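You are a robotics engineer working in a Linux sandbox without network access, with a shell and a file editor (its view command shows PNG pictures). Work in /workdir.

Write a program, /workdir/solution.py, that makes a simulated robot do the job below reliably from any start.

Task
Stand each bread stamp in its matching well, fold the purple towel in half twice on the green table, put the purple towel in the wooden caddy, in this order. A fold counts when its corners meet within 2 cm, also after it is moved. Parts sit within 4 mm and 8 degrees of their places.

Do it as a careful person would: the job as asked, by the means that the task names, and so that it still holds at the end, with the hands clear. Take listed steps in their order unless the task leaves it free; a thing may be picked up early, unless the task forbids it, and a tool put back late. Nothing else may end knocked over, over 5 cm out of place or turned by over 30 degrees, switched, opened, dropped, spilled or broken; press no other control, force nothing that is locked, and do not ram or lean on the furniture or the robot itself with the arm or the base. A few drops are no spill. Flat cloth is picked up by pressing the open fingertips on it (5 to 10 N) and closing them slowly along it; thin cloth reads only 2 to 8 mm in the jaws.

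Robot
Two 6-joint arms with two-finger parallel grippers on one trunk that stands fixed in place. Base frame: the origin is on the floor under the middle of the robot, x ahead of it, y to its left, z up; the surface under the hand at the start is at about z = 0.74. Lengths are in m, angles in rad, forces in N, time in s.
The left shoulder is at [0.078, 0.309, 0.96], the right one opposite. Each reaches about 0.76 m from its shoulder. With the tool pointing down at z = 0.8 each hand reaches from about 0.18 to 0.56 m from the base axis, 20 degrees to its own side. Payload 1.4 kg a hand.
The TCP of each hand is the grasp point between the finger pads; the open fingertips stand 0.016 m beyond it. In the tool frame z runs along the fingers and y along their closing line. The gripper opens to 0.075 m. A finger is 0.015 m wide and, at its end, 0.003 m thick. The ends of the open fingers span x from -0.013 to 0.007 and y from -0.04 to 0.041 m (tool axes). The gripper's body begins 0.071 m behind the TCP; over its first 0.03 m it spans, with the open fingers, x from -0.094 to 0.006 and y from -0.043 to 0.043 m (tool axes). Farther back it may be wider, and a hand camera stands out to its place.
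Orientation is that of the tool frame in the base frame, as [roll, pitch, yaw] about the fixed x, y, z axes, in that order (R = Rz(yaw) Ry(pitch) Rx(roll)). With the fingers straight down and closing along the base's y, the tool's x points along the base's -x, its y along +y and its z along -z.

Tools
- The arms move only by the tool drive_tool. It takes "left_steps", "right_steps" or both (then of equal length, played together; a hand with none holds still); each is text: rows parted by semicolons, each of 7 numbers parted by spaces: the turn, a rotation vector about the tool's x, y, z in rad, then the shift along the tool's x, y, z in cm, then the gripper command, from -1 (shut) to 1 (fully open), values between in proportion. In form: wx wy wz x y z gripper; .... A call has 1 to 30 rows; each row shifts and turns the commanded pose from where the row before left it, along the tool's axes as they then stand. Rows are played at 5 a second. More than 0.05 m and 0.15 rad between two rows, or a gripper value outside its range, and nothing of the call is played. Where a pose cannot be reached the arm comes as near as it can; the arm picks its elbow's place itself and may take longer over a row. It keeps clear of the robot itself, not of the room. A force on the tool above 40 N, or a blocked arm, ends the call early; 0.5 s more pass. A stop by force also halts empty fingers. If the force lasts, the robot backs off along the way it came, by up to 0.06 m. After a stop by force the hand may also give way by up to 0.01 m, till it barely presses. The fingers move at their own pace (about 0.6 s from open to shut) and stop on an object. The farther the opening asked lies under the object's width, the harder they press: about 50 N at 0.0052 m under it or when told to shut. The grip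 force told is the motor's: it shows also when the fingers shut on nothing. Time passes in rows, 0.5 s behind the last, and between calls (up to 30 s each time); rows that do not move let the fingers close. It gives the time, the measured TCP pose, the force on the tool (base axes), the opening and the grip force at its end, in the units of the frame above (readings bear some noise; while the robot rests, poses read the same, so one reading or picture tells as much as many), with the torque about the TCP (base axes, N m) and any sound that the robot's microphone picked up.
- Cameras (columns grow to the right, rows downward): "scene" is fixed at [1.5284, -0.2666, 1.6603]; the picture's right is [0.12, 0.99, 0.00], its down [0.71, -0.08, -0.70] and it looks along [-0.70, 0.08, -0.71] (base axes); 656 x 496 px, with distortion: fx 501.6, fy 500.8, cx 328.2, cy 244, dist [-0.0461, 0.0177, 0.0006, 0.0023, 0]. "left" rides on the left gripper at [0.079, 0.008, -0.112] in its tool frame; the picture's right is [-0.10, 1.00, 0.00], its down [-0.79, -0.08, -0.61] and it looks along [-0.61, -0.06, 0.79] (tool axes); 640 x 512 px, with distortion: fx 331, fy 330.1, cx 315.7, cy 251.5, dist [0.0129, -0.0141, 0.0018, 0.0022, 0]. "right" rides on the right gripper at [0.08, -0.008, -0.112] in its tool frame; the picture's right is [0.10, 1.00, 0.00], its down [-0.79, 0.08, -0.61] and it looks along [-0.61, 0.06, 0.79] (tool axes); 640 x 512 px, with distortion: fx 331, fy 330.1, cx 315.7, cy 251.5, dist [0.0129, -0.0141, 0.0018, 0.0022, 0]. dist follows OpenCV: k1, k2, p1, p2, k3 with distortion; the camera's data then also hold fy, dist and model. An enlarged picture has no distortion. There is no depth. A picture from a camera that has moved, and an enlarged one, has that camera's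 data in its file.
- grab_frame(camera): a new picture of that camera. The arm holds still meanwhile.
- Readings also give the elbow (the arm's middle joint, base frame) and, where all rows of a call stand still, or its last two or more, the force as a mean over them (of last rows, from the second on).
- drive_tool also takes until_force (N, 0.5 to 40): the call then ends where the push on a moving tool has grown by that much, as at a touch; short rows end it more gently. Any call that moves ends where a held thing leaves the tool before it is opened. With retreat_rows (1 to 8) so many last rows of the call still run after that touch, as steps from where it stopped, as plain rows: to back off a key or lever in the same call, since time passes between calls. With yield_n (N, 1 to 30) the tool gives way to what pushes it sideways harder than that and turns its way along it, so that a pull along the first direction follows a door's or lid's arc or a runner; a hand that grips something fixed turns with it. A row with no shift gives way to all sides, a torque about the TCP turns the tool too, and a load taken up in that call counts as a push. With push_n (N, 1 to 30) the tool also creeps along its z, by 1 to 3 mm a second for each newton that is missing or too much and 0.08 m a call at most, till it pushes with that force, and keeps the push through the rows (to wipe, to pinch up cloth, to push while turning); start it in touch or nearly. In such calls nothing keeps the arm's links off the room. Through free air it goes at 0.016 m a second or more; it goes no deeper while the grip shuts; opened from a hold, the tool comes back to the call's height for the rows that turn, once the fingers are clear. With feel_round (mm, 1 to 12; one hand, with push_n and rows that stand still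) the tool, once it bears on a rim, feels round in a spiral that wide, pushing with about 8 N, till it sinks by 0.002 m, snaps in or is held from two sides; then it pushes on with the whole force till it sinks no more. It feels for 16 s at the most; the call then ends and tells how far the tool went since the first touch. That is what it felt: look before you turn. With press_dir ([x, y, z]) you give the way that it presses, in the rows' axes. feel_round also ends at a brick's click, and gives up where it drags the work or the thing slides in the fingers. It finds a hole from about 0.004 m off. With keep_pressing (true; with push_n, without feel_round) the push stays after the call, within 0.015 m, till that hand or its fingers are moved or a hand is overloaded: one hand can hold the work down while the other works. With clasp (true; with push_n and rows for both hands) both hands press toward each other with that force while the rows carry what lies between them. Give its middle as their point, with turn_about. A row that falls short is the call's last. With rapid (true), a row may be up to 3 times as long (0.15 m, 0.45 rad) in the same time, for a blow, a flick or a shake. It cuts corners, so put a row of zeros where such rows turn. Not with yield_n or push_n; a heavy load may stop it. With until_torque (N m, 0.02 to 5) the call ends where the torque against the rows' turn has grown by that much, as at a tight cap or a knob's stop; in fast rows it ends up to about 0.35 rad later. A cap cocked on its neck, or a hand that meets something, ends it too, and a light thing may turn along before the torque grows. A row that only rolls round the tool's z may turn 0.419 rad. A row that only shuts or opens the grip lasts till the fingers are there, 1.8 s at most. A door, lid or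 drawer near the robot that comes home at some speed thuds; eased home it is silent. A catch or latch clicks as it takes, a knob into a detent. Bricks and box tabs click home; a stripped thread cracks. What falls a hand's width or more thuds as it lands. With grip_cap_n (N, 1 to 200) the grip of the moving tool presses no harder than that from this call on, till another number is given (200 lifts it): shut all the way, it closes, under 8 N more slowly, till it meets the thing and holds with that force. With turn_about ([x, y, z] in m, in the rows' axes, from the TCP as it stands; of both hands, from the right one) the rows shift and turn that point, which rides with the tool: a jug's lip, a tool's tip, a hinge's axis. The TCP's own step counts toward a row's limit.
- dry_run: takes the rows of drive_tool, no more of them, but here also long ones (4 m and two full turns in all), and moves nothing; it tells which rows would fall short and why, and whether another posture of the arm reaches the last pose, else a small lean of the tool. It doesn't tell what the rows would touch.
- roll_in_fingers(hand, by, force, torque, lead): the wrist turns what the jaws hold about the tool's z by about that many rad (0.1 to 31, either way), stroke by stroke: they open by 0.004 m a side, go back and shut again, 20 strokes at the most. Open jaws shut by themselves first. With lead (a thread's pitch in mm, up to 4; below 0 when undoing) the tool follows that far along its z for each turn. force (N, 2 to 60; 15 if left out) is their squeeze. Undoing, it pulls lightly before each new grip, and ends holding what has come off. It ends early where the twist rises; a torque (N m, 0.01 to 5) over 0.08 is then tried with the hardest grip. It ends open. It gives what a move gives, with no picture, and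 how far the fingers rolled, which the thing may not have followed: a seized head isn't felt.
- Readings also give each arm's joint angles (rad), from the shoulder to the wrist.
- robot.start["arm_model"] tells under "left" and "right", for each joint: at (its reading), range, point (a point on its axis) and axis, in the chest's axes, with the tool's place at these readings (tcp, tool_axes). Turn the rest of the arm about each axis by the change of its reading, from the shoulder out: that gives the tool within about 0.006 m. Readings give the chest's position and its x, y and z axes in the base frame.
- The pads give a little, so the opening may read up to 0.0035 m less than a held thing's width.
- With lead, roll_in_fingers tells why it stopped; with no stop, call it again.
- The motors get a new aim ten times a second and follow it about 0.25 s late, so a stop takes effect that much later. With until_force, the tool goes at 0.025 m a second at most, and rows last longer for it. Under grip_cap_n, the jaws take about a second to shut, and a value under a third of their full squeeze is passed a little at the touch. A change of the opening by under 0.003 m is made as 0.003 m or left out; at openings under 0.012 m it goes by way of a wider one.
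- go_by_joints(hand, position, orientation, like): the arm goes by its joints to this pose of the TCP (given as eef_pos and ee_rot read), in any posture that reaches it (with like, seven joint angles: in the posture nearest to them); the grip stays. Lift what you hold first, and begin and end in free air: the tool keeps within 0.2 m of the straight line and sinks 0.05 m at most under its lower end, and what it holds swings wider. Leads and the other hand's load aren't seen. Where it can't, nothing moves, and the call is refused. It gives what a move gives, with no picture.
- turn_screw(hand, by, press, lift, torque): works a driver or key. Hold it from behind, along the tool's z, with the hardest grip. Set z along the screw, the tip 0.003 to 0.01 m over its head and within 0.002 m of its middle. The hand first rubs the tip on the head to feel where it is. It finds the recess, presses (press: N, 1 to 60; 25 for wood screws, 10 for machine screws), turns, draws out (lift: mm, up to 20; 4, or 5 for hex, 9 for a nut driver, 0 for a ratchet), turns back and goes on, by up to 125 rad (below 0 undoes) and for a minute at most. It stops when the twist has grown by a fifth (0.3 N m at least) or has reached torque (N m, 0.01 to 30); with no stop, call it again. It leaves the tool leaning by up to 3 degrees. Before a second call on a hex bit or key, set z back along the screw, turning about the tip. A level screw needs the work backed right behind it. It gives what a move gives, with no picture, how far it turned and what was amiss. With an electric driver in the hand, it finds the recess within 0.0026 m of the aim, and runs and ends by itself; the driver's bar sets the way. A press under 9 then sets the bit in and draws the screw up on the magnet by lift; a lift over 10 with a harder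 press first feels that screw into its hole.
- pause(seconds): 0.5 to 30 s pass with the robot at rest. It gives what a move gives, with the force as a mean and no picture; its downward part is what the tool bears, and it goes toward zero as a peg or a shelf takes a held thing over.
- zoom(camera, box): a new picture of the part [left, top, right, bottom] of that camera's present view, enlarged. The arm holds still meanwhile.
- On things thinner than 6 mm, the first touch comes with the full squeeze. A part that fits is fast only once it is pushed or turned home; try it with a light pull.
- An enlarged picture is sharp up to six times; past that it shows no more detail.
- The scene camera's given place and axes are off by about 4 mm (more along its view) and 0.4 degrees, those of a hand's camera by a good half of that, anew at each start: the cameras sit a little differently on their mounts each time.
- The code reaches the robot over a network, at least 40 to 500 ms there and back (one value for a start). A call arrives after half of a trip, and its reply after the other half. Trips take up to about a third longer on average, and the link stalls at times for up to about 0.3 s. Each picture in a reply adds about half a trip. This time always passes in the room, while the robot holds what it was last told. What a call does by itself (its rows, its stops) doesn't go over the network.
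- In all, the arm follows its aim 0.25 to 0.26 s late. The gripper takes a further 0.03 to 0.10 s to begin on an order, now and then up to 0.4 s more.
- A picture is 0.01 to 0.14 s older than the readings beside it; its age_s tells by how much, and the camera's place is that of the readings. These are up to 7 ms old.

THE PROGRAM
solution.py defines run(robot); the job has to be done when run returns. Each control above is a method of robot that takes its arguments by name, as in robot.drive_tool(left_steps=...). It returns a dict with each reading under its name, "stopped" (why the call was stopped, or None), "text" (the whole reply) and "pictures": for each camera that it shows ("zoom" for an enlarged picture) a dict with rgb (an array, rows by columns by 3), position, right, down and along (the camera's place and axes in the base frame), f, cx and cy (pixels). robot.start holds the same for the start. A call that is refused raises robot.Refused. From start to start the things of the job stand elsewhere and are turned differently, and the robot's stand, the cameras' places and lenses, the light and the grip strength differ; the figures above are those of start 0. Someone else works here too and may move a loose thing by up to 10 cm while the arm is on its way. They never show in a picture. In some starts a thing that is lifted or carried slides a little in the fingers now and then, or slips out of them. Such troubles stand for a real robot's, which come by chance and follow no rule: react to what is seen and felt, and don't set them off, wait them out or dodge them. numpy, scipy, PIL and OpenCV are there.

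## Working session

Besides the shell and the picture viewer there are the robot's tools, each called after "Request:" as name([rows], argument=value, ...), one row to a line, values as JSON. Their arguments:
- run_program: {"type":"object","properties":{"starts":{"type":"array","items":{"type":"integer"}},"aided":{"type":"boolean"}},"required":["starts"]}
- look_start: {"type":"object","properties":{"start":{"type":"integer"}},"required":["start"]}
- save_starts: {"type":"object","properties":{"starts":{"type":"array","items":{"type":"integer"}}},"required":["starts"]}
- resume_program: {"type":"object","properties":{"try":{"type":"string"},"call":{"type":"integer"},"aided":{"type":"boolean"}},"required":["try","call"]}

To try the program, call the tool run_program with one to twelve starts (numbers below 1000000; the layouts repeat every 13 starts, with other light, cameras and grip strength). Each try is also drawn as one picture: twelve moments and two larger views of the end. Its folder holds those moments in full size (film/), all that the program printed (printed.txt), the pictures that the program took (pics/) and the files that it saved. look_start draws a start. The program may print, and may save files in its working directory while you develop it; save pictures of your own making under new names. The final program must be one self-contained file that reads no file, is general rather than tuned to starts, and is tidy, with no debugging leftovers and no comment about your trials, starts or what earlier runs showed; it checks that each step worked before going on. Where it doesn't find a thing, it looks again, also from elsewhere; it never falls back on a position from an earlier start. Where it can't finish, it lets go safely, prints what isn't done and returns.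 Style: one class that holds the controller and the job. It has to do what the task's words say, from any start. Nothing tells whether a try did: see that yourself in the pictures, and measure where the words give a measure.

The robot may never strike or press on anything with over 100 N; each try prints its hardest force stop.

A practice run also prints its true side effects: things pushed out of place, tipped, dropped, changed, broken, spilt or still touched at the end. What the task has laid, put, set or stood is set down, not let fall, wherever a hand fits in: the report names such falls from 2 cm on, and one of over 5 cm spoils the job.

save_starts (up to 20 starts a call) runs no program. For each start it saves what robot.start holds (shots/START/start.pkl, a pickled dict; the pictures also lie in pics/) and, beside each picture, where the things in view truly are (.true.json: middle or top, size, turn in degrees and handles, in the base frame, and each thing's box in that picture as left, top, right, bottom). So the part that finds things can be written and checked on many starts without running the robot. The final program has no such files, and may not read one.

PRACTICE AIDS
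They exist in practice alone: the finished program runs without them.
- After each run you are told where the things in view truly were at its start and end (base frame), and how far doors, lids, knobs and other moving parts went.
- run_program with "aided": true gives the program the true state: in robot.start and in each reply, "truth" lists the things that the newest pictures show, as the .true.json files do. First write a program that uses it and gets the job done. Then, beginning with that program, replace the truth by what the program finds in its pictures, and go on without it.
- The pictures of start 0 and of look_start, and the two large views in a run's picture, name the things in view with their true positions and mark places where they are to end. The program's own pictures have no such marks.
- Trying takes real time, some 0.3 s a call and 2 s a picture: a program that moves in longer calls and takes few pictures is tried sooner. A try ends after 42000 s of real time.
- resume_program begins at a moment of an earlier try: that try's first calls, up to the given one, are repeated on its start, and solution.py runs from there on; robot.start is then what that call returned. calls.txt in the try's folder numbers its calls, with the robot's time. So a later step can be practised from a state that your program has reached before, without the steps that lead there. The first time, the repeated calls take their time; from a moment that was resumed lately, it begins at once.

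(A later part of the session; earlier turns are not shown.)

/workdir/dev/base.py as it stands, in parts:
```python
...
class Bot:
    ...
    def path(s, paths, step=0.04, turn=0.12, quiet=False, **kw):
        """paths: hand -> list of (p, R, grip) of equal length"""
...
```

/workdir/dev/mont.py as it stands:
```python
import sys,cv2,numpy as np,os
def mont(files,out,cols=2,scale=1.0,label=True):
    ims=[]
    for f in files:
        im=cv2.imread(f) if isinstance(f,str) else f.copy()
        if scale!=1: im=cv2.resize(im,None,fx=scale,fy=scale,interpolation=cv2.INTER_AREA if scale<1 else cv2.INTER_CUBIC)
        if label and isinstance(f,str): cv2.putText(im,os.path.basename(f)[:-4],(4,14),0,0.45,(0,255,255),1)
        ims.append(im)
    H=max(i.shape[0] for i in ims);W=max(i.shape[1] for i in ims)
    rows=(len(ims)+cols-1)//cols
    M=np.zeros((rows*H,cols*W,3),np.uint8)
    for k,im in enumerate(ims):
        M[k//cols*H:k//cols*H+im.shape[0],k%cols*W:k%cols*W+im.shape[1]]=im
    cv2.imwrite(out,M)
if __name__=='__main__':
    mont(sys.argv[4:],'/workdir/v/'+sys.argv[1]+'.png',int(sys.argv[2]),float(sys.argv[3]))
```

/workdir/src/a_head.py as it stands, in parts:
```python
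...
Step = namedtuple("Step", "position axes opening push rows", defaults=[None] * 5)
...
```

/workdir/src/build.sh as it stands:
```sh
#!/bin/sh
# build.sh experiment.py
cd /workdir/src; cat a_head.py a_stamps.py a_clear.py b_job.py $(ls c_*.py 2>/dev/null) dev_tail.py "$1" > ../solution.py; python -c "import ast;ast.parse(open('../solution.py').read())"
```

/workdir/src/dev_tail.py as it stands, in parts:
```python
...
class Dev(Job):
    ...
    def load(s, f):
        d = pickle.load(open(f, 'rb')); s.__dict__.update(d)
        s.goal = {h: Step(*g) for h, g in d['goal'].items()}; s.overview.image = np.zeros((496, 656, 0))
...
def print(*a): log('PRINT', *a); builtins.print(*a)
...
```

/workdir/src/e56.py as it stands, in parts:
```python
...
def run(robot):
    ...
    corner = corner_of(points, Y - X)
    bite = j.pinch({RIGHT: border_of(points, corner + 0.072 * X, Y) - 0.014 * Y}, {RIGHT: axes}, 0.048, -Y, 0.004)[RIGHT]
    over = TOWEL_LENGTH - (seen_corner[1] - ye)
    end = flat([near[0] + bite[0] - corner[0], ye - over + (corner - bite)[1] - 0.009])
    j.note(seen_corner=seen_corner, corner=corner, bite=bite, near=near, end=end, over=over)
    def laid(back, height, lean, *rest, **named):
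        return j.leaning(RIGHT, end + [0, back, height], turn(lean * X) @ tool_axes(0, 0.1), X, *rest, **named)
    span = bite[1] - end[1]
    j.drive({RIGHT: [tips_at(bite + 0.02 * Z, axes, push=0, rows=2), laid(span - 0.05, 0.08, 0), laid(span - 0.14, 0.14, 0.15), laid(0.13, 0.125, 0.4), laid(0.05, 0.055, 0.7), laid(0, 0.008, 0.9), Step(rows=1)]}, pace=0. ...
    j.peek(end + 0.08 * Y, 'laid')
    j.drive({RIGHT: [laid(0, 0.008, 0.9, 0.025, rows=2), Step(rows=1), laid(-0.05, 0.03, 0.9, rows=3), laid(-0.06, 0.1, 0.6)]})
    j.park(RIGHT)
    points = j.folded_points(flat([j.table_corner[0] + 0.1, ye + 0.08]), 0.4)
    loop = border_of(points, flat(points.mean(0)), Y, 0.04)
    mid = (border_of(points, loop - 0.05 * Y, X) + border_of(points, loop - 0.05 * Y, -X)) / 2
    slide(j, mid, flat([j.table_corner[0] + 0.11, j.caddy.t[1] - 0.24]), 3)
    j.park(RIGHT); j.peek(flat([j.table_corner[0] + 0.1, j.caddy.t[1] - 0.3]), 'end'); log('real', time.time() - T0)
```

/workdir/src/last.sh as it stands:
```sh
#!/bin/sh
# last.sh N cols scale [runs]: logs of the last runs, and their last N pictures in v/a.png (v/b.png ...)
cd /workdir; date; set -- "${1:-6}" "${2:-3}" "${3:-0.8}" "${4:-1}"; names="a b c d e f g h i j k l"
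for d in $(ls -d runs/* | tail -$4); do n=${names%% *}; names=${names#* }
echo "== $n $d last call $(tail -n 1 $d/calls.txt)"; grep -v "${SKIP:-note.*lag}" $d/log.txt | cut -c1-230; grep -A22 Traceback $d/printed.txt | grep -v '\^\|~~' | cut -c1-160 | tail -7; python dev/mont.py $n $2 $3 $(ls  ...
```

View /workdir/start0/pics/000_scene.png

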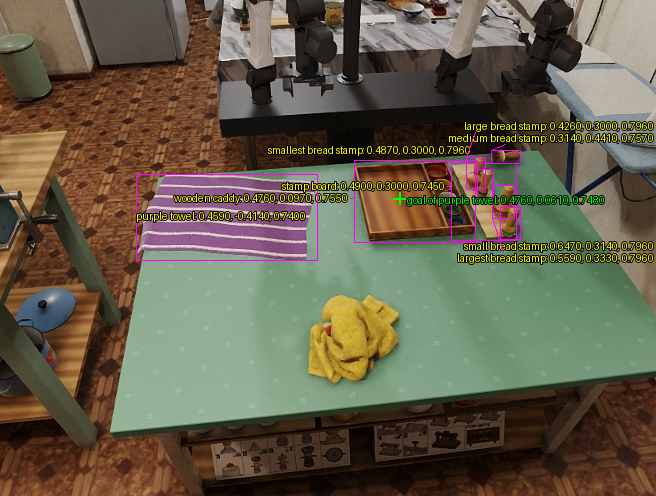

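```bash
cd /workdir && ls runs/065_start0 runs/065_start0/pics | head -100 && cat runs/065_start0/log.txt | cut -c1-220 | head -60; python - <<'E'
import json
d=json.load(open('/workdir/shots/0/pics/000_scene.true.json')) if __import__('os').path.exists('/workdir/shots/0/pics/000_scene.true.json') else None
print(json.dumps(d)[:3000])
E
```

```text
runs/065_start0:
005_state.pkl
007_state.pkl
009_state.pkl
011_state.pkl
013_state.pkl
015_state.pkl
017_state.pkl
019_state.pkl
020_state.pkl
022_state.pkl
023_state.pkl
024_state.pkl
026_state.pkl
029_state.pkl
030_state.pkl
031_state.pkl
032_state.pkl
033_state.pkl
034_state.pkl
035_state.pkl
036_state.pkl
038_state.pkl
039_state.pkl
040_state.pkl
041_state.pkl
042_state.pkl
043_state.pkl
044_state.pkl
045_state.pkl
046_state.pkl
047_state.pkl
048_state.pkl
049_state.pkl
052_state.pkl
053_state.pkl
054_state.pkl
055_state.pkl
056_state.pkl
057_state.pkl
058_state.pkl
060_state.pkl
062_state.pkl
064_state.pkl
065_state.pkl
066_state.pkl
calls.txt
film
film.png
log.txt
pics
printed.txt
solution.py

runs/065_start0/pics:
000_left.json
000_left.png
000_right.json
000_right.png
000_scene.json
000_scene.png
002_scene.json
002_scene.png
003_zoom.json
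003_zoom.png
004_right.json
004_right.png
007_right.json
007_right.png
009_right.json
009_right.png
012_right.json
012_right.png
015_left.json
015_left.png
017_left.json
017_left.png
020_left.json
020_left.png
023_left.json
023_left.png
025_scene.json
025_scene.png
026_zoom.json
026_zoom.png
031_zoom.json
031_zoom.png
034_left.json
034_left.png
035_right.json
035_right.png
046_zoom.json
046_zoom.png
048_right.json
048_right.png
058_zoom.json
058_zoom.png
063_zoom.json
063_zoom.png
066_left.json
CAL off [ 0.0025 -0.0012  0.    ] yaw -0.014475470643932129 corner [ 0.2725 -0.6322  0.74  ] chi 0.48 83 [  0  -1   1  85 -15 -17  22   3  -5  -2   1   4  -1   0  -4] [-1  1  2 29 13 29  7 -1 -1 -1 -2 -2  1 -1  3]
TOWEL flat #21 [[0.664, -0.215, 0.741], [0.353, -0.155, 0.742], [0.262, -0.606, 0.741], [0.573, -0.655, 0.715]] d01,02,03,12,13,23 [317. 561. 450. 460. 547. 316.] top 0.744 open 1.0
   found [ 0.4719 -0.4169  0.74  ] [ 0.463  -0.4078  0.7348] -0.16178260826652888 False
TOWEL flat #25 [[0.597, -0.123, 0.741], [0.286, -0.063, 0.742], [0.255, -0.514, 0.672], [0.505, -0.576, 0.741]] d01,02,03,12,13,23 [317. 524. 462. 457. 558. 267.] top 0.746 open 0.96
   found [ 0.3991 -0.3203  0.74  ] [ 0.4107 -0.319   0.724 ] -0.1951246271233148 True
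  note #29 misses [[ 0.0015  0.0003  0.    ]
 [-0.001   0.0011  0.    ]]
  note #30 lag 0.0122 z 0.7434
  note #30 lag 0.0122 z 0.7399
  note #31 planned [[ 0.4326 -0.1503  0.74  ]
 [ 0.3561 -0.4939  0.74  ]] got [[ 0.4305 -0.1497  0.7436]
 [ 0.3545 -0.4928  0.74  ]] w [0.002  0.0018]
real 279.99437642097473
TOWEL seen #35 [[0.29, -0.086, 0.741], [0.282, -0.092, 0.743], [0.298, -0.551, 0.743], [0.297, -0.544, 0.741]] d01,02,03,12,13,23 [ 10. 465. 458. 459. 452.   7.] top 0.757 open 0.53
  note #38 misses [[-0.0006  0.0032  0.    ]]
  note #39 lag 0.0023 z 0.74
  note #40 lag -0.0068 z 0.7406
  note #41 lag -0.0005 z 0.7409
  note #42 planned [[ 0.3565 -0.1312  0.74  ]] got [[ 0.361 -0.13   0.741]] w [0.0028]
TOWEL seen #44 [[0.314, 0.028, 0.956], [0.31, 0.027, 0.964], [0.271, -0.297, 0.743], [0.27, -0.291, 0.741]] d01,02,03,12,13,23 [  9. 391. 387. 394. 390.   6.] top 0.964 open 0.38
  note #44 seen_corner [ 0.2837 -0.0945  0.74  ] corner [ 0.2851 -0.0927  0.74  ] bite [ 0.361 -0.13   0.74 ] tail [ 0.2725 -0.3032  0.74  ] end [ 0.3404 -0.2749  0.74  ]
real 430.02065920829773
TOWEL seen #48 [[0.283, -0.294, 0.767], [0.292, -0.32, 0.741], [0.272, -0.302, 0.743], [0.271, -0.296, 0.741]] d01,02,03,12,13,23 [38. 28. 29. 27. 32.  6.] top 0.771 open 0.26
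  note #49 scene [ 0.4155 -0.1262  0.74  ] end [ 0.3725 -0.0832  0.74  ]
  note #50 hand [ 0.4205 -0.1262  0.74  ] end [ 0.3805 -0.0832  0.74  ] axes [-0.084  -0.1801 -0.9801] az 1.1345
  note #50 scene [ 0.4175 -0.2692  0.74  ] end [ 0.3725 -0.3042  0.74  ]
  note #51 hand [ 0.4235 -0.2692  0.74  ] end [ 0.3835 -0.3102  0.74  ] axes [ 0.      0.435  -0.9004] az 1.5708
  note #52 misses [[-0.001   0.0033  0.    ]
 [ 0.0009 -0.0005  0.    ]]
  note #53 lag 0.0002 z 0.7411
  note #53 lag -0.0006 z 0.744
  note #54 lag 0.0035 z 0.7416
  note #54 lag 0.0002 z 0.7439
  note #55 lag 0.0049 z 0.7419
  note #55 lag 0.0017 z 0.7446
  note #57 planned [[ 0.3659 -0.0942  0.74  ]
 [ 0.3644 -0.2697  0.74  ]] got [[ 0.3573 -0.1004  0.7419]
 [ 0.3683 -0.2635  0.7452]] w [0.0036 0.0044]
  note #57 grips [[ 0.3573 -0.1004  0.74  ]
 [ 0.3683 -0.2635  0.74  ]] here [ 0.3628 -0.1937  0.74  ] hang 0.0943
TOWEL up #59 [[0.291, -0.279, 0.794], [0.295, -0.301, 0.801], [0.309, -0.289, 0.789], [0.31, -0.281, 0.779]] d01,02,03,12,13,23 [23. 21. 24. 22. 33. 13.] top 0.924 open 0.09
    widths 0.0034 0.0042
TOWEL over #61 [[0.347, 0.143, 0.792], [0.329, 0.142, 0.799], [0.342, 0.119, 0.786], [0.354, 0.119, 0.771]] d01,02,03,12,13,23 [19. 25. 33. 29. 44. 19.] top 0.912 open 0.1
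    widths 0.0034 0.004
TOWEL laid #63 [[0.347, 0.131, 0.758], [0.339, 0.122, 0.772], [0.34, 0.131, 0.749], [0.363, 0.109, 0.749]] d01,02,03,12,13,23 [18. 11. 29. 25. 36. 32.] top 0.8 open 0.2
    widths 0.0034 0.004
TOWEL in #67 [[0.346, 0.134, 0.76], [0.338, 0.126, 0.773], [0.341, 0.137, 0.749], [0.363, 0.113, 0.749]] d01,02,03,12,13,23 [17. 12. 29. 27. 37. 33.] top 0.782 open 0.24
    widths 0.0748 0.075
real 730.1737303733826
{"time_s": 0.0, "things": [{"name": "wooden caddy", "centre": [0.476, 0.097, 0.755], "size": [0.28, 0.29, 0.03], "yaw": 89.0, "tilt": 0, "foot_top_z": [0.74, 0.77], "box": [354, 160, 475, 242]}, {"name": "smallest bread stamp", "centre": [0.487, 0.3, 0.796], "size": [0.028, 0.028, 0.092], "yaw": 90.0, "tilt": 0, "foot_top_z": [0.75, 0.842], "box": [477, 169, 493, 199]}, {"name": "small bread stamp", "centre": [0.647, 0.314, 0.796], "size": [0.034, 0.034, 0.092], "yaw": 8.0, "tilt": 0, "foot_top_z": [0.75, 0.842], "box": [500, 207, 520, 239]}, {"name": "medium bread stamp", "centre": [0.314, 0.441, 0.757], "size": [0.04, 0.04, 0.092], "yaw": -160.0, "tilt": 97, "foot_top_z": [0.724, 0.79], "box": [491, 150, 520, 163]}, {"name": "large bread stamp", "centre": [0.426, 0.3, 0.796], "size": [0.047, 0.047, 0.092], "yaw": 90.0, "tilt": 0, "foot_top_z": [0.75, 0.842], "box": [466, 157, 485, 188]}, {"name": "largest bread stamp", "centre": [0.559, 0.333, 0.796], "size": [0.054, 0.054, 0.092], "yaw": -11.0, "tilt": 0, "foot_top_z": [0.75, 0.842], "box": [492, 185, 514, 218]}, {"name": "purple towel", "centre": [0.459, -0.414, 0.74], "corners": [[0.262, -0.606, 0.741], [0.573, -0.655, 0.715], [0.664, -0.215, 0.741], [0.353, -0.155, 0.742]], "top_z": 0.744, "own_corners": [[0.664, -0.215, 0.741], [0.353, -0.155, 0.742], [0.262, -0.606, 0.741], [0.573, -0.655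, 0.715]], "lies_open": 1.0, "box": [136, 174, 317, 260]}, {"name": "green table", "top": [0.67, -0.03, 0.74], "size": [1.18, 0.78], "yaw": 90.0}, {"name": "wooden caddy", "top": [0.476, 0.061, 0.748], "size": [0.192, 0.276], "yaw": 89.0}, {"name": "stamp board", "centre": [0.49, 0.3, 0.745], "size": [0.08, 0.32, 0.01], "yaw": 90.0, "tilt": 0, "foot_top_z": [0.74, 0.75], "box": [451, 163, 516, 240]}]}
```

```bash
cd /workdir && for n in 20 21 22 23 24 25 26 27 28 29 30 31 32; do echo "#### e$n"; cut -c1-200 src/e$n.py; done | head -300
```

```text
#### e20
def run(robot):
    j = Dev(robot); j.load('/workdir/runs/025_start4/002_state.pkl'); t0 = time.time()
    edge = flat([0.412, -0.107]); A = j.A
    S = shovel(j, LEFT, edge, -Y, tool_axes(0, 0.5), s=0.04, lead=0.018); j.show(LEFT); j.hand_view(LEFT); j.z([0.42, -0.17, 0.76], 0.3, 'pinched')
    p = fingertips(*S[:2])
    j.drive({LEFT: [tips_at(p + [0, 0.015, 0.025], S.axes, push=0), tips_at(p + [0.02, 0.12, 0.07], S.axes)]}, pace=0.025); j.show(LEFT); j.hand_view(LEFT); j.z([0.43, -0.08, 0.76], 0.35, 'before')
    log('real', time.time() - t0)
#### e21
def run(robot):
    j = Dev(robot); j.load('/workdir/runs/019_start4/003_state.pkl'); t0 = time.time()
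    s = 0.027; cx, cy = j.caddy.t[:2]
    M = flat([0.395, -0.44]); A = tool_axes(0, 0.0)
    j.drive(j.swing({RIGHT: tips_at(M + 0.08 * Z - 0.04 * X, A, 0.045)}))
    P = towel_points(j.hand_view(RIGHT), M, 0.003)
    corner, back = corner_of(P, -X - Y), corner_of(P, X - Y)
    line = corner[0] + 0.072; edge = flat([line, P[abs(P[:, 0] - line) < 0.01][:, 1].min()]); log(corner, back, 'edge', edge); j.towel()
    B = edge + s * Y; j.rel = corner - B
    S = shovel(j, RIGHT, edge, Y, A, s=s, lead=0.015, rise=0.003, most=0.3, n=5); j.show(RIGHT); j.hand_view(RIGHT)
    y_open = min(-0.085, cy - 0.225); top = flat([line, y_open - 0.31])
    j.drive({RIGHT: [tips_at(B + 0.02 * Z, S.axes, push=0, rows=2), tips_at(top + 0.18 * Z, A)]}, pace=0.025)
    C = j.z([0.39, -0.25, 0.8], 0.55, 'up') + j.off; j.save()
    T = flat((C[0] + C[1]) / 2); E = T + [-j.rel[0], j.rel[1], 0]; log('E', E)
    def L(a, t): return turn(-a * X) @ tool_axes(0, t)
    j.drive({RIGHT: [tips_at(E - 0.13 * Y + 0.125 * Z, L(0.3, 0.1)), tips_at(E - 0.05 * Y + 0.055 * Z, L(0.6, 0.2)), tips_at(E + 0.012 * Z, L(0.8, 0.25))]}, pace=0.02)
    j.show(RIGHT); j.z([0.39, -0.17, 0.75], 0.4, 'down'); j.save()
    j.drive({RIGHT: [tips_at(E + 0.015 * Z, L(0.8, 0.25), 0.025, rows=2), Step(rows=1), tips_at(E + 0.02 * Z + 0.04 * Y, L(0.65, 0.3), rows=3), tips_at(E + 0.1 * Z + 0.04 * Y, L(0.3, 0.3))]})
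    j.park(RIGHT); j.z([0.39, -0.19, 0.75], 0.35, 'folded')
    j.drive(j.swing({LEFT: tips_at(flat([line - 0.04, y_open]) + 0.08 * Z, tool_axes(0, 0.2), 0.05)})); j.hand_view(LEFT)
    log('real', time.time() - t0)
#### e22
def run(robot):
    j = Dev(robot); j.load('/workdir/runs/033_start4/006_state.pkl'); t0 = time.time()
    line = 0.395; y_open = -0.085
    j.drive({RIGHT: [tips_at(flat([line, y_open - 0.363]) + 0.18 * Z, tool_axes(0, 0))]}, pace=0.025)
    C = j.z([0.39, -0.25, 0.8], 0.55, 'up') + j.off; j.save()
    T = flat((C[0] + C[1]) / 2); E = T + [-j.rel[0], j.rel[1], 0]; log('E', E)
    def L(p, a, t, *r, **k):
        while j.room(RIGHT, *tips_at(p, turn(-a * X) @ tool_axes(0, t))[:2]) < 0.04: a -= 0.02
        log(p, a); return tips_at(p, turn(-a * X) @ tool_axes(0, t), *r, **k)
    j.drive({RIGHT: [L(E - 0.2 * Y + 0.17 * Z, 0.1, 0.05), L(E - 0.13 * Y + 0.125 * Z, 0.3, 0.1), L(E - 0.05 * Y + 0.055 * Z, 0.6, 0.15), L(E + 0.012 * Z, 0.8, 0.2)]}, pace=0.025)
    j.show(RIGHT); j.z([0.39, -0.17, 0.75], 0.4, 'down'); j.save()
    j.drive({RIGHT: [L(E + 0.015 * Z, 0.8, 0.2, 0.025, rows=2), Step(rows=1), L(E + 0.02 * Z + 0.04 * Y, 0.65, 0.25, rows=3), L(E + 0.1 * Z + 0.04 * Y, 0.3, 0.3)]})
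    j.park(RIGHT); j.z([0.39, -0.19, 0.75], 0.35, 'folded')
    j.drive(j.swing({LEFT: tips_at(flat([line - 0.04, y_open]) + 0.08 * Z, tool_axes(0, 0.2), 0.05)})); j.hand_view(LEFT)
    log('real', time.time() - t0)
#### e23
def run(robot):
    j = Dev(robot); j.load('/workdir/runs/034_start4/002_state.pkl'); t0 = time.time()
    line = 0.395; y_open = -0.085
    E = flat([0.3945, -0.111])
    def L(p, a, t, *r, **k):
        while j.room(RIGHT, *tips_at(p, turn(-a * X) @ tool_axes(0, t))[:2]) < 0.04: a -= 0.02
        return tips_at(p, turn(-a * X) @ tool_axes(0, t), *r, **k)
    j.drive({RIGHT: [L(E + [-0.005, -0.2, 0.17], 0.0, 0), L(E + [-0.015, -0.11, 0.115], 0.0, 0), L(E + [-0.02, -0.055, 0.065], 0.1, 0)]}, pace=0.025); j.z([0.39, -0.17, 0.76], 0.35, 'half')
    j.drive({RIGHT: [L(E + [-0.025, -0.005, 0.015], 0.3, 0)]}, pace=0.02); j.z([0.39, -0.17, 0.75], 0.35, 'down')
    j.drive({RIGHT: [L(E + [0, 0, 0.007], 0.4, 0)]}, pace=0.015); j.show(RIGHT); j.z([0.39, -0.17, 0.75], 0.35, 'drawn')
    j.drive({RIGHT: [L(E + 0.012 * Z, 0.4, 0.0, 0.03, rows=2), Step(rows=1), L(E + 0.03 * Z + 0.04 * Y, 0.4, 0.1, rows=3), L(E + 0.12 * Z + 0.04 * Y, 0.1, 0.3)]})
    j.z([0.39, -0.19, 0.75], 0.35, 'folded')
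    log('real', time.time() - t0)
#### e24
def run(robot):
    j = Dev(robot); j.load('/workdir/runs/033_start4/001_state.pkl'); t0 = time.time()
    s, gap = 0.038, 0.048; A = tool_axes(0, 0); corner = flat([0.3229, -0.4595]); line = corner[0] + 0.072; y_open = -0.085
    B = flat([line, -0.461 + s]); M = B - gap / 2 * Y; j.rel = corner - B
    j.drive({RIGHT: [tips_at(M + 0.02 * Z, A, gap)]})
    j.pinch({RIGHT: M}, {RIGHT: A}, gap, {RIGHT: Y}); j.show(RIGHT); j.hand_view(RIGHT)
    j.drive({RIGHT: [tips_at(B + 0.02 * Z, A, push=0, rows=2), tips_at(flat([line, y_open - 0.35]) + 0.18 * Z, A)]}, pace=0.03)
    C = j.z([0.39, -0.3, 0.8], 0.55, 'up') + j.off; j.save()
    T = flat((C[0] + C[1]) / 2); E = T + [-j.rel[0], j.rel[1], 0]; log('E', E)
    def L(p, a, t, *r, **k):
        while j.room(RIGHT, *tips_at(p, turn(-a * X) @ tool_axes(0, t))[:2]) < 0.04: a -= 0.02
        return tips_at(p, turn(-a * X) @ tool_axes(0, t), *r, **k)
    j.drive({RIGHT: [L(E - 0.2 * Y + 0.17 * Z, 0.1, 0.0), L(E - 0.13 * Y + 0.125 * Z, 0.3, 0.05), L(E - 0.05 * Y + 0.055 * Z, 0.7, 0.1)]}, pace=0.025); j.z([0.39, -0.17, 0.76], 0.35, 'half')
    j.drive({RIGHT: [L(E + 0.012 * Z, 0.9, 0.2)]}, pace=0.02)
    j.show(RIGHT); j.z([0.39, -0.17, 0.75], 0.35, 'down'); j.save()
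    j.drive({RIGHT: [L(E + 0.02 * Z, 0.9, 0.2, 0.03, rows=2), Step(rows=1), L(E + 0.025 * Z + 0.05 * Y, 0.7, 0.25, rows=3), L(E + 0.12 * Z + 0.05 * Y, 0.3, 0.3)]})
    j.z([0.39, -0.19, 0.75], 0.35, 'folded')
    log('real', time.time() - t0)
#### e25
def run(robot):
    j = Dev(robot); j.load('/workdir/runs/036_start4/010_state.pkl'); t0 = time.time()
    j.park(RIGHT); log('off', j.off)
    view, P, K = j.strip([0.39, -0.19, 0.75])
    line = 0.405; band = P[abs(P[:, 0] - line) < 0.012]; edge = band[:, 1].max(); log('edge', edge, 'x', P[:, 0].min(), P[:, 0].max(), 'y', P[:, 1].min())
    A = j.cloth_axes(LEFT, [flat([line, edge - 0.03]) + 0.03 * Z], Y); log(A[:, 2])
    j.drive(j.swing({LEFT: tips_at(flat([line, edge - 0.015]) + 0.07 * Z, A, 0.06)}))
    v = j.hand_view(LEFT); Q = towel_points(v, flat([line, edge]), 0.004); band = Q[abs(Q[:, 0] - line) < 0.012]; log('hand edge', band[:, 1].max(), Q[:, 0].min(), Q[:, 0].max())
    j.A, j.line, j.edge = A, line, band[:, 1].max(); j.save()
    log('real', time.time() - t0)
#### e26
def run(robot):
    j = Dev(robot); j.load('/workdir/runs/037_start4/004_state.pkl'); t0 = time.time()
    s, gap = 0.05, 0.06; A = j.A; B = flat([0.402, j.edge - s]); M = B + gap / 2 * Y
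    j.drive({LEFT: [tips_at(M + 0.025 * Z, A, gap)]})
    j.pinch({LEFT: M}, {LEFT: A}, gap, {LEFT: -Y}); j.show(LEFT); j.hand_view(LEFT)
    cx, cy = j.caddy.t[:2]; y = cy - 0.036
    def at(x, y, z, az):
        for a in sorted(np.arange(-1.2, 1.2, 0.02), key=abs):
            st = tips_at(flat([x, y]) + z * Z, turn(az * Z) @ turn(a * X) @ A, push=0)
            if j.room(LEFT, *st[:2]) > 0.06: log('lean', a); return st
    j.drive({LEFT: [at(B[0], B[1], 0.02, 0)._replace(rows=2), at(B[0], B[1] - 0.01, 0.12, 0), at(B[0] - 0.02, B[1] + 0.04, 0.22, -0.2)]}, pace=0.03)
    j.z([0.39, -0.13, 0.85], 0.5, 'hang'); j.show(LEFT)
    j.drive({LEFT: [at(cx - 0.09, y - 0.13, 0.25, -0.8), at(cx - 0.09, y, 0.25, -np.pi / 2)]}, pace=0.03); j.z([cx - 0.05, y, 0.85], 0.5, 'over'); j.show(LEFT)
    j.drive({LEFT: [at(cx - 0.09, y, 0.19, -np.pi / 2), at(cx - 0.03, y, 0.13, -np.pi / 2)]}, pace=0.025); j.z([cx, y, 0.8], 0.42, 'half')
    j.drive({LEFT: [at(cx + 0.03, y, 0.06, -np.pi / 2), at(cx + 0.065, y, 0.018, -np.pi / 2)]}, pace=0.025); j.z([cx, y, 0.76], 0.42, 'down')
    j.drive({LEFT: [at(cx + 0.08, y, 0.02, -np.pi / 2)._replace(opening=0.04, rows=3), Step(rows=1), at(cx + 0.085, y, 0.13, -np.pi / 2)]}); j.park(LEFT); j.z([cx, y, 0.76], 0.42, 'open')
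    log('real', time.time() - t0)
#### e27
def run(robot):
    j = Dev(robot); j.load('/workdir/runs/037_start4/004_state.pkl'); t0 = time.time()
    edge = flat([0.402, j.edge]); A = tool_axes(0, 0.25)
    last = shovel(j, LEFT, edge, -Y, A, s=0.048, lead=0.014, rise=0.006, most=0.5, push=7, n=7); j.show(LEFT); j.hand_view(LEFT)
    j.z([0.39, -0.14, 0.76], 0.3, 'grip')
    B = edge - 0.048 * Y
    j.drive({LEFT: [tips_at(B + 0.02 * Z, last.axes, push=0, rows=2), tips_at(B + 0.09 * Z, last.axes)]}, pace=0.03); j.show(LEFT)
    j.z([0.39, -0.14, 0.78], 0.3, 'lift'); j.hand_view(LEFT)
    log('real', time.time() - t0)
#### e28
def run(robot):
    j = Dev(robot); j.load('/workdir/runs/039_start4/004_state.pkl'); t0 = time.time()
    B = fingertips(*j.goal[LEFT][:2]); A = tool_axes(0, 0.25)
    cx, cy = j.caddy.t[:2]; y = cy - 0.036
    def at(x, y, z, az, want=-0.5, **k):
        for a in sorted(np.arange(-1.2, 1.2, 0.02), key=lambda a: abs(a - want)):
            st = tips_at(flat([x, y]) + z * Z, turn(az * Z) @ turn(a * X) @ A, push=0, **k)
            if j.room(LEFT, *st[:2]) > 0.06: log('lean', a); return st
    j.drive({LEFT: [at(B[0] - 0.02, B[1] + 0.04, 0.22, -0.2)]}, pace=0.03)
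    j.z([0.39, -0.13, 0.85], 0.5, 'hang'); j.show(LEFT)
    j.drive({LEFT: [at(cx - 0.09, y - 0.13, 0.25, -0.8, -0.2), at(cx - 0.10, y, 0.25, -np.pi / 2, 0)]}, pace=0.03); j.z([cx - 0.05, y, 0.85], 0.5, 'over'); j.show(LEFT)
    j.drive({LEFT: [at(cx - 0.09, y, 0.19, -np.pi / 2, 0), at(cx - 0.03, y, 0.13, -np.pi / 2, 0)]}, pace=0.025); j.z([cx, y, 0.8], 0.42, 'half')
    j.drive({LEFT: [at(cx + 0.03, y, 0.06, -np.pi / 2, -0.1), at(cx + 0.07, y, 0.018, -np.pi / 2, -0.3)]}, pace=0.025); j.z([cx, y, 0.76], 0.42, 'down')
    j.drive({LEFT: [at(cx + 0.08, y, 0.022, -np.pi / 2, -0.3, opening=0.035, rows=3), Step(rows=1), at(cx + 0.10, y, 0.05, -np.pi / 2, -0.3, rows=2), at(cx + 0.10, y, 0.13, -np.pi / 2)]}); j.park(LEFT
    log('real', time.time() - t0)
#### e29
def run(robot):
    j = Dev(robot); j.load('/workdir/runs/037_start4/004_state.pkl'); t0 = time.time()
    D = unit(np.array([0.16, -0.217, 0])); A = tool_axes(heading(D) + np.pi / 2, 0); C = flat([0.334, -0.10])
    j.drive(j.swing({LEFT: tips_at(C + 0.06 * Z, turn(0.2 * np.cross(D, Z)) @ A, 0.055)}))
    Q = towel_points(j.hand_view(LEFT), C, 0.003); Q = Q[np.linalg.norm(Q - C, axis=1) < 0.06]; edge = corner_of(Q, -D); log('corner', edge)
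    s = 0.04; last = shovel(j, LEFT, edge, D, A, s=s, lead=0.014, rise=0.007, most=0.6, push=7, n=7); j.show(LEFT); j.hand_view(LEFT)
    B = edge + s * D; cx, cy = j.caddy.t[:2]; mid = flat([cx, cy - 0.04]); E = turn(-np.pi / 2 * Z) @ -D
    def at(p, z, az, want=0.0, **k):
        for a in np.arange(0, 1.2, 0.02):
            st = tips_at(flat(p) + z * Z, turn(a * np.cross(unit(flat(p) - flat(shoulder(LEFT))), Z)) @ turn(az * Z) @ turn(want * np.cross(D, Z)) @ A, push=0, **k)
            if j.room(LEFT, *st[:2]) > 0.06: log('lean', a); return st
        raise Trouble('no lean %s' % p)
    j.drive({LEFT: [at(B, 0.02, 0, 0.6, rows=2), at(B + 0.01 * D, 0.1, 0, 0.4)]}, pace=0.03); j.z([0.39, -0.16, 0.78], 0.4, 'lift')
    j.drive({LEFT: [at(B + 0.02 * D, 0.2, 0, 0.3), at(B + [0.02, 0.03, 0], 0.29, -0.4), at(mid - 0.135 * E, 0.29, -np.pi / 2)]}, pace=0.03); j.z([cx - 0.08, cy - 0.1, 0.87], 0.5, 'over'); j.show(LEFT)
    j.drive({LEFT: [at(mid - 0.13 * E, 0.235, -np.pi / 2), at(mid - 0.03 * E, 0.15, -np.pi / 2)]}, pace=0.025); j.z([cx, cy - 0.04, 0.8], 0.42, 'half')
    j.drive({LEFT: [at(mid + 0.05 * E, 0.07, -np.pi / 2, 0.2), at(mid + 0.095 * E, 0.022, -np.pi / 2, 0.3)]}, pace=0.025); j.z([cx, cy - 0.04, 0.76], 0.42, 'down')
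    j.drive({LEFT: [at(mid + 0.10 * E, 0.024, -np.pi / 2, 0.3, opening=0.022, rows=3), Step(rows=1), at(mid + 0.125 * E, 0.04, -np.pi / 2, 0.1, rows=2), at(mid + 0.12 * E, 0.15, -np.pi / 2)]}); j.park
    log('real', time.time() - t0)
#### e30
def run(robot):
    j = Dev(robot); j.load('/workdir/runs/024_start4/004_state.pkl'); t0 = time.time()
    view, P, K = j.strip([0.41, -0.21, 0.74]); C = j.towel() + j.off
    err = K[2] - flat(C.mean(0)); log('err', err, 'off', j.off); P = P - err
    base = {LEFT: tool_axes(-np.pi / 2, 0.25), RIGHT: tool_axes(np.pi / 2, 0.15)}
    ys = {LEFT: P[:, 1].max() - 0.022, RIGHT: C[:, 1].max() + 0.015}
    edge = {h: flat([P[abs(P[:, 1] - ys[h]) < 0.01][:, 0].min(), ys[h]]) for h in SIDE}; log(edge)
    j.drive(j.swing({h: tips_at(edge[h] + 0.015 * X + 0.06 * Z, base[h], 0.048) for h in SIDE}))
    for h in SIDE:
        Q = towel_points(j.hand_view(h), edge[h], 0.003); Q = Q[np.linalg.norm(Q - edge[h], axis=1) < 0.06]
        log(h, corner_of(Q, -X + SIDE[h] * Y), Q[abs(Q[:, 1] - ys[h]) < 0.01][:, 0].min())
    j.edge, j.base = edge, base; j.save()
    log('real', time.time() - t0)
#### e31
def run(robot):
    j = Dev(robot); j.load('/workdir/runs/042_start4/004_state.pkl'); t0 = time.time()
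    base = {LEFT: tool_axes(-np.pi / 2, 0.45), RIGHT: tool_axes(np.pi / 2, 0.05)}
    edge = {LEFT: flat([0.342, -0.128]), RIGHT: flat([0.3295, -0.298])}
    S = roll_up(j, edge, {h: X for h in SIDE}, base, s=0.04, lead=0.008, push=10, keep=1.0, hover=False); j.show(*SIDE)
    j.z([0.39, -0.21, 0.76], 0.35, 'grip'); j.hand_view(LEFT); j.hand_view(RIGHT)
    T = {h: fingertips(*S[h][:2]) for h in SIDE}
    j.drive({h: [tips_at(T[h] + 0.02 * Z, S[h].axes, push=0, rows=2), tips_at(T[h] + 0.08 * Z + 0.02 * X, S[h].axes)] for h in SIDE}, pace=0.03); j.show(*SIDE)
    j.z([0.39, -0.21, 0.78], 0.35, 'lift'); j.hand_view(LEFT); j.hand_view(RIGHT)
    log('real', time.time() - t0)
#### e32
def run(robot):
    j = Dev(robot); j.load('/workdir/runs/018_start4/026_state.pkl'); t0 = time.time()
    M, A, T = j.M, j.A, j.T; near = 0.276; reach = TOWEL_LENGTH / 2 - 0.055
    aim = dict(M)
    for k in range(3):
        j.drive({h: [tips_at(aim[h] + 0.008 * Z, A[h], 0.04, 0.0), tips_at(aim[h] - 0.002 * Z, A[h], push=3, rows=2)] for h in SIDE})
        e = {h: flat(j.tip(h)) - M[h] for h in SIDE}; log('touch', e)
        if max(abs(e[h] @ T.across) for h in SIDE) < 0.0015: break
        aim = {h: aim[h] - e[h] for h in SIDE}
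    j.drive({h: [Step(push=8, rows=2), Step(opening=0.012, rows=6), Step(opening=0.0), Step(rows=2)] for h in SIDE}); j.show(*SIDE, tag='pinched')
    weak = [h for h in SIDE if j.reading[h + '_grip_force'] < 15]
    if weak: log('weak', weak); j.drive({h: [Step(opening=0.008), Step(opening=0.0), Step(rows=2)] for h in weak})
    ym = j.caddy.t[1] - 0.41
    def at(h, x, z): return flat([x, ym + SIDE[h] * reach]) + z * Z
    R = {h: turn(-heading(T.across) * Z) @ A[h] for h in SIDE}
    j.drive({h: [tips_at(M[h] + 0.02 * Z, A[h], push=0, rows=3)] + [tips_at(at(h, *p), R[h]) for p in [(T.middle[0] - 0.06, 0.13), (near - 0.03, 0.17), (near - 0.03, 0.05)]] for h in SIDE}, pace=0.03)
    x = near + 0.094
    j.drive({h: [tips_at(at(h, *p), R[h]) for p in [(near + 0.04, 0.035), (x, 0.015)]] for h in SIDE}, pace=0.02); j.z([0.35, ym, 0.74], 0.6, 'laid')
    j.drive({h: [tips_at(at(h, x + 0.012, 0.012), R[h], 0.024, rows=2), tips_at(at(h, x + 0.03, 0.012), R[h], rows=2), tips_at(at(h, x + 0.02, 0.065), R[h])] for h in SIDE})
    j.park(*SIDE); view, P, K = j.strip([0.35, ym, 0.74])
    mid = flat([P[:, 0].max() - 0.08, ym]); hem = border_of(P, mid, -Y); far = border_of(P, hem + 0.04 * Y, X); log('scene hem', hem, 'far', far)
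    log('left end', border_of(P, mid, Y), border_of(P, border_of(P, mid, Y) - 0.04 * Y, X))
    j.drive(j.swing({RIGHT: tips_at(flat([far[0] - 0.01, hem[1] + 0.015]) + 0.08 * Z, tool_axes(0, 0), 0.075)}))
    Q = towel_points(j.hand_view(RIGHT), hem, 0.004); j.hem = border_of(Q, flat([far[0] - 0.08, hem[1]]), -Y); j.far = border_of(Q, j.hem + 0.03 * Y, X); log('hand hem', j.hem, 'far', j.far); j.save()
    log('real', time.time() - t0)
```

```bash
cd /workdir && ls runs/065_start0/pics/*.png | tail -12; python dev/mont.py a 3 0.8 $(ls runs/065_start0/pics/*.png | tail -12 | head -12)
```

```text
runs/065_start0/pics/034_left.png
runs/065_start0/pics/035_right.png
runs/065_start0/pics/046_zoom.png
runs/065_start0/pics/048_right.png
runs/065_start0/pics/058_zoom.png
runs/065_start0/pics/063_zoom.png
runs/065_start0/pics/066_left.png
runs/065_start0/pics/067_right.png
runs/065_start0/pics/077_zoom.png
runs/065_start0/pics/079_zoom.png
runs/065_start0/pics/082_zoom.png
runs/065_start0/pics/087_zoom.png
```

View /workdir/v/a.png

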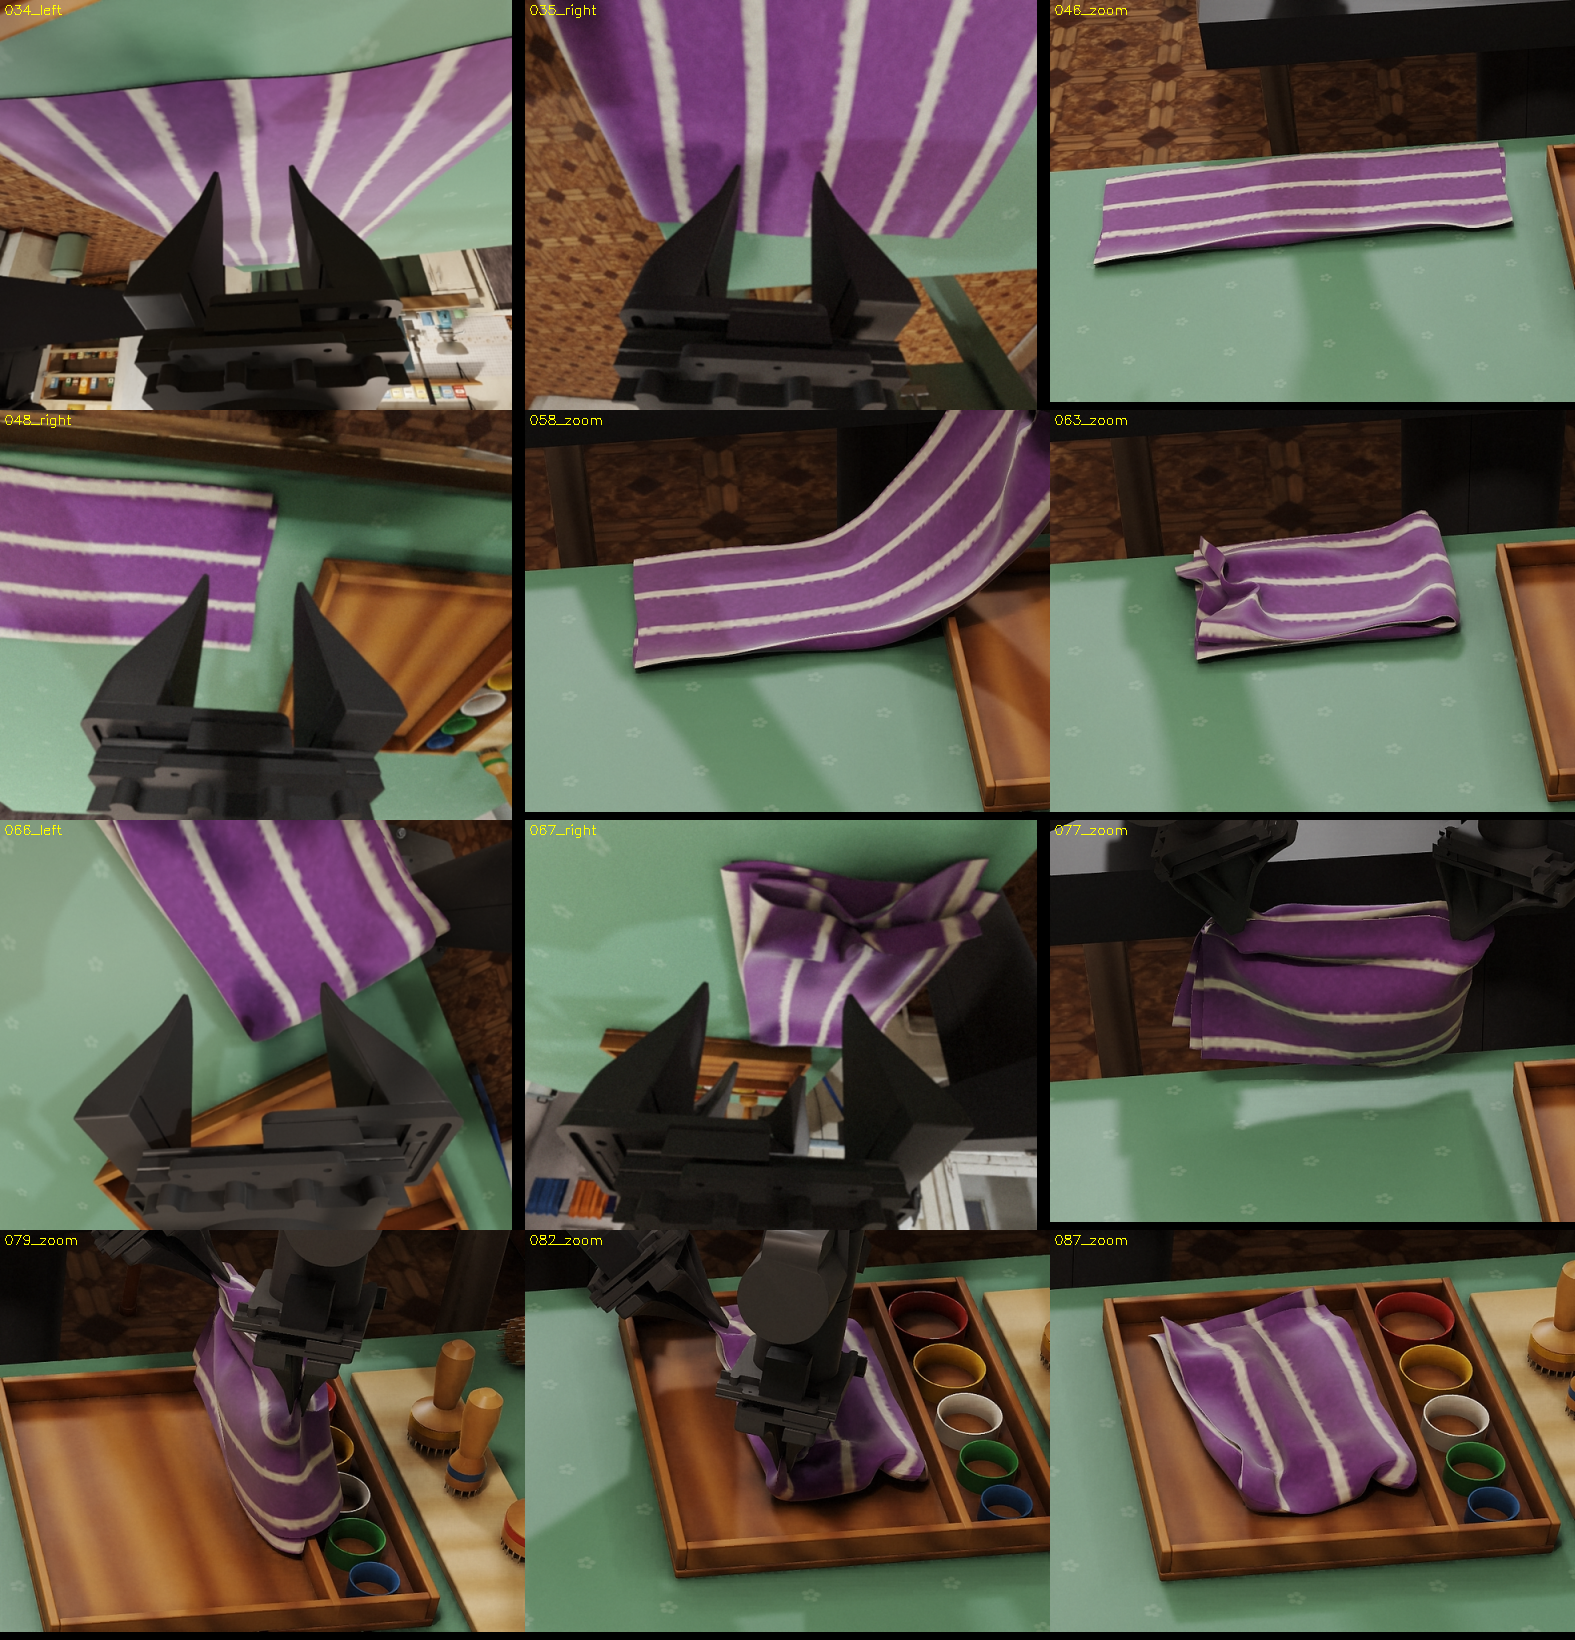

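```bash
cd /workdir && python - <<'E'
s=open('src/e56.py').read()
s=s.replace("laid(span - 0.14, 0.14, 0.15), laid(0.13, 0.125, 0.4), laid(0.05, 0.055, 0.7), laid(0, 0.008, 0.9)","laid(span - 0.14, 0.14, 0.1), laid(0.13, 0.125, 0.2), laid(0.05, 0.055, 0.2), laid(0, 0.012, 0.15)")
s=s.replace("[laid(0, 0.008, 0.9, 0.025, rows=2), Step(rows=1), laid(-0.05, 0.03, 0.9, rows=3), laid(-0.06, 0.1, 0.6)]","[laid(0, 0.012, 0.15, 0.04, rows=2), Step(rows=2), laid(-0.01, 0.1, 0.0)]")
open('src/e56.py','w').write(s)
E
sh src/build.sh e56.py && python dev/mock.py runs/065_start0/034_state.pkl runs/065_start0/pics/046_zoom 2>&1 | tail -20
```

```text
Traceback (most recent call last):
  File "/workdir/dev/mock.py", line 36, in <module>
    S.run(m); print('mock time', m.t)
    ~~~~~^^^
  File "/workdir/solution.py", line 1520, in run
    seen_corner = corner_of(points, Y - X); near = border_of(points, flat([mid[0], ye + 0.03]), -X)
                                                   ~~~~~~~~~^^^^^^^^^^^^^^^^^^^^^^^^^^^^^^^^^^^^^^^
  File "/workdir/solution.py", line 486, in border_of
    raise Trouble("an edge is not seen where it should be")
solution.Trouble: an edge is not seen where it should be
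```

Request:
resume_program(try="065_start0", call=34, aided=true)

```text
start 0: the program ran to its end; ended at 131 s after 21 calls; force stops 0; side effects: none; picture: runs/077_start0/film.png
truly, at the start (base frame, m): wooden caddy middle [0.476, 0.097, 0.755], turned 89.0 degrees; smallest bread stamp middle [0.487, 0.3, 0.796], turned 90.0 degrees; small bread stamp middle [0.647, 0.314, 0.796], turned 8.0 degrees; medium bread stamp middle [0.314, 0.441, 0.757], turned -160.0 degrees; large bread stamp middle [0.426, 0.3, 0.796], turned 90.0 degrees; largest bread stamp middle [0.559, 0.333, 0.796], turned -11.0 degrees; purple towel middle [0.459, -0.414, 0.74], its own corners [[0.664, -0.215, 0.741], [0.353, -0.155, 0.742], [0.262, -0.606, 0.741], [0.573, -0.655, 0.715]], 100% lying open; green table top [0.67, -0.03, 0.74], turned 90.0 degrees; wooden caddy top [0.476, 0.061, 0.748], turned 89.0 degrees; stamp board middle [0.49, 0.3, 0.745], turned 90.0 degrees
truly, at the end (base frame, m): wooden caddy middle [0.476, 0.097, 0.755], turned 89.0 degrees; smallest bread stamp middle [0.487, 0.3, 0.796], turned 90.0 degrees; small bread stamp middle [0.647, 0.314, 0.796], turned 8.0 degrees; medium bread stamp middle [0.314, 0.441, 0.757], turned -160.0 degrees; large bread stamp middle [0.426, 0.3, 0.796], turned 90.0 degrees; largest bread stamp middle [0.559, 0.333, 0.796], turned -11.0 degrees; purple towel middle [0.379, -0.21, 0.744], its own corners [[0.312, -0.317, 0.747], [0.306, -0.317, 0.744], [0.297, -0.319, 0.743], [0.297, -0.314, 0.741]], 28% lying open; green table top [0.67, -0.03, 0.74], turned 90.0 degrees; wooden caddy top [0.476, 0.061, 0.748], turned 89.0 degrees; stamp board middle [0.49, 0.3, 0.745], turned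 90.0 degrees
truly, parts that move: noodle machine crank turns from 0 (shut) to 360 (open) degrees: -0 at the start, -0 to -0 on the way, -0 at the end
```

```bash
cd /workdir && sh src/last.sh 6 3 0.8
```

```text
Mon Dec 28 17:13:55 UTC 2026
== a runs/077_start0 last call 55 130.5 s zoom
TOWEL seen #1 [[0.29, -0.086, 0.741], [0.282, -0.092, 0.743], [0.298, -0.551, 0.743], [0.297, -0.544, 0.741]] d01,02,03,12,13,23 [ 10. 465. 458. 459. 452.   7.] top 0.757 open 0.53
TOWEL seen #5 [[0.299, -0.218, 0.741], [0.291, -0.224, 0.743], [0.312, -0.641, 0.694], [0.313, -0.638, 0.694]] d01,02,03,12,13,23 [ 10. 426. 423. 420. 417.   3.] top 0.757 open 0.49
  note #8 misses [[0.0021 0.0013 0.    ]]
  note #12 planned [[ 0.3669 -0.2646  0.74  ]] got [[ 0.3677 -0.2651  0.74  ]] w [0.005]
  note #12 seen_corner [ 0.2931 -0.2269  0.74  ] corner [ 0.2928 -0.2247  0.74  ] bite [ 0.3677 -0.2651  0.74  ] near [ 0.3035 -0.6022  0.74  ] end [ 0.3784 -0.6555  0.74  ] over 0.0546
TOWEL laid #14 [[0.33, -0.62, 0.75], [0.321, -0.621, 0.752], [0.308, -0.638, 0.678], [0.31, -0.633, 0.678]] d01,02,03,12,13,23 [ 9. 77. 76. 77. 76.  5.] top 0.78 open 0.21
    widths 0.075 0.0048
TOWEL seen #17 [[0.321, -0.659, 0.686], [0.314, -0.651, 0.682], [0.307, -0.639, 0.676], [0.308, -0.636, 0.677]] d01,02,03,12,13,23 [11. 26. 28. 15. 17.  3.] top 0.762 open 0.21
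TOWEL end #21 [[0.312, -0.317, 0.747], [0.306, -0.317, 0.744], [0.297, -0.319, 0.743], [0.297, -0.314, 0.741]] d01,02,03,12,13,23 [ 7. 16. 16.  9. 10.  5.] top 0.762 open 0.28
    widths 0.075 0.0746
real 334.50554490089417
```

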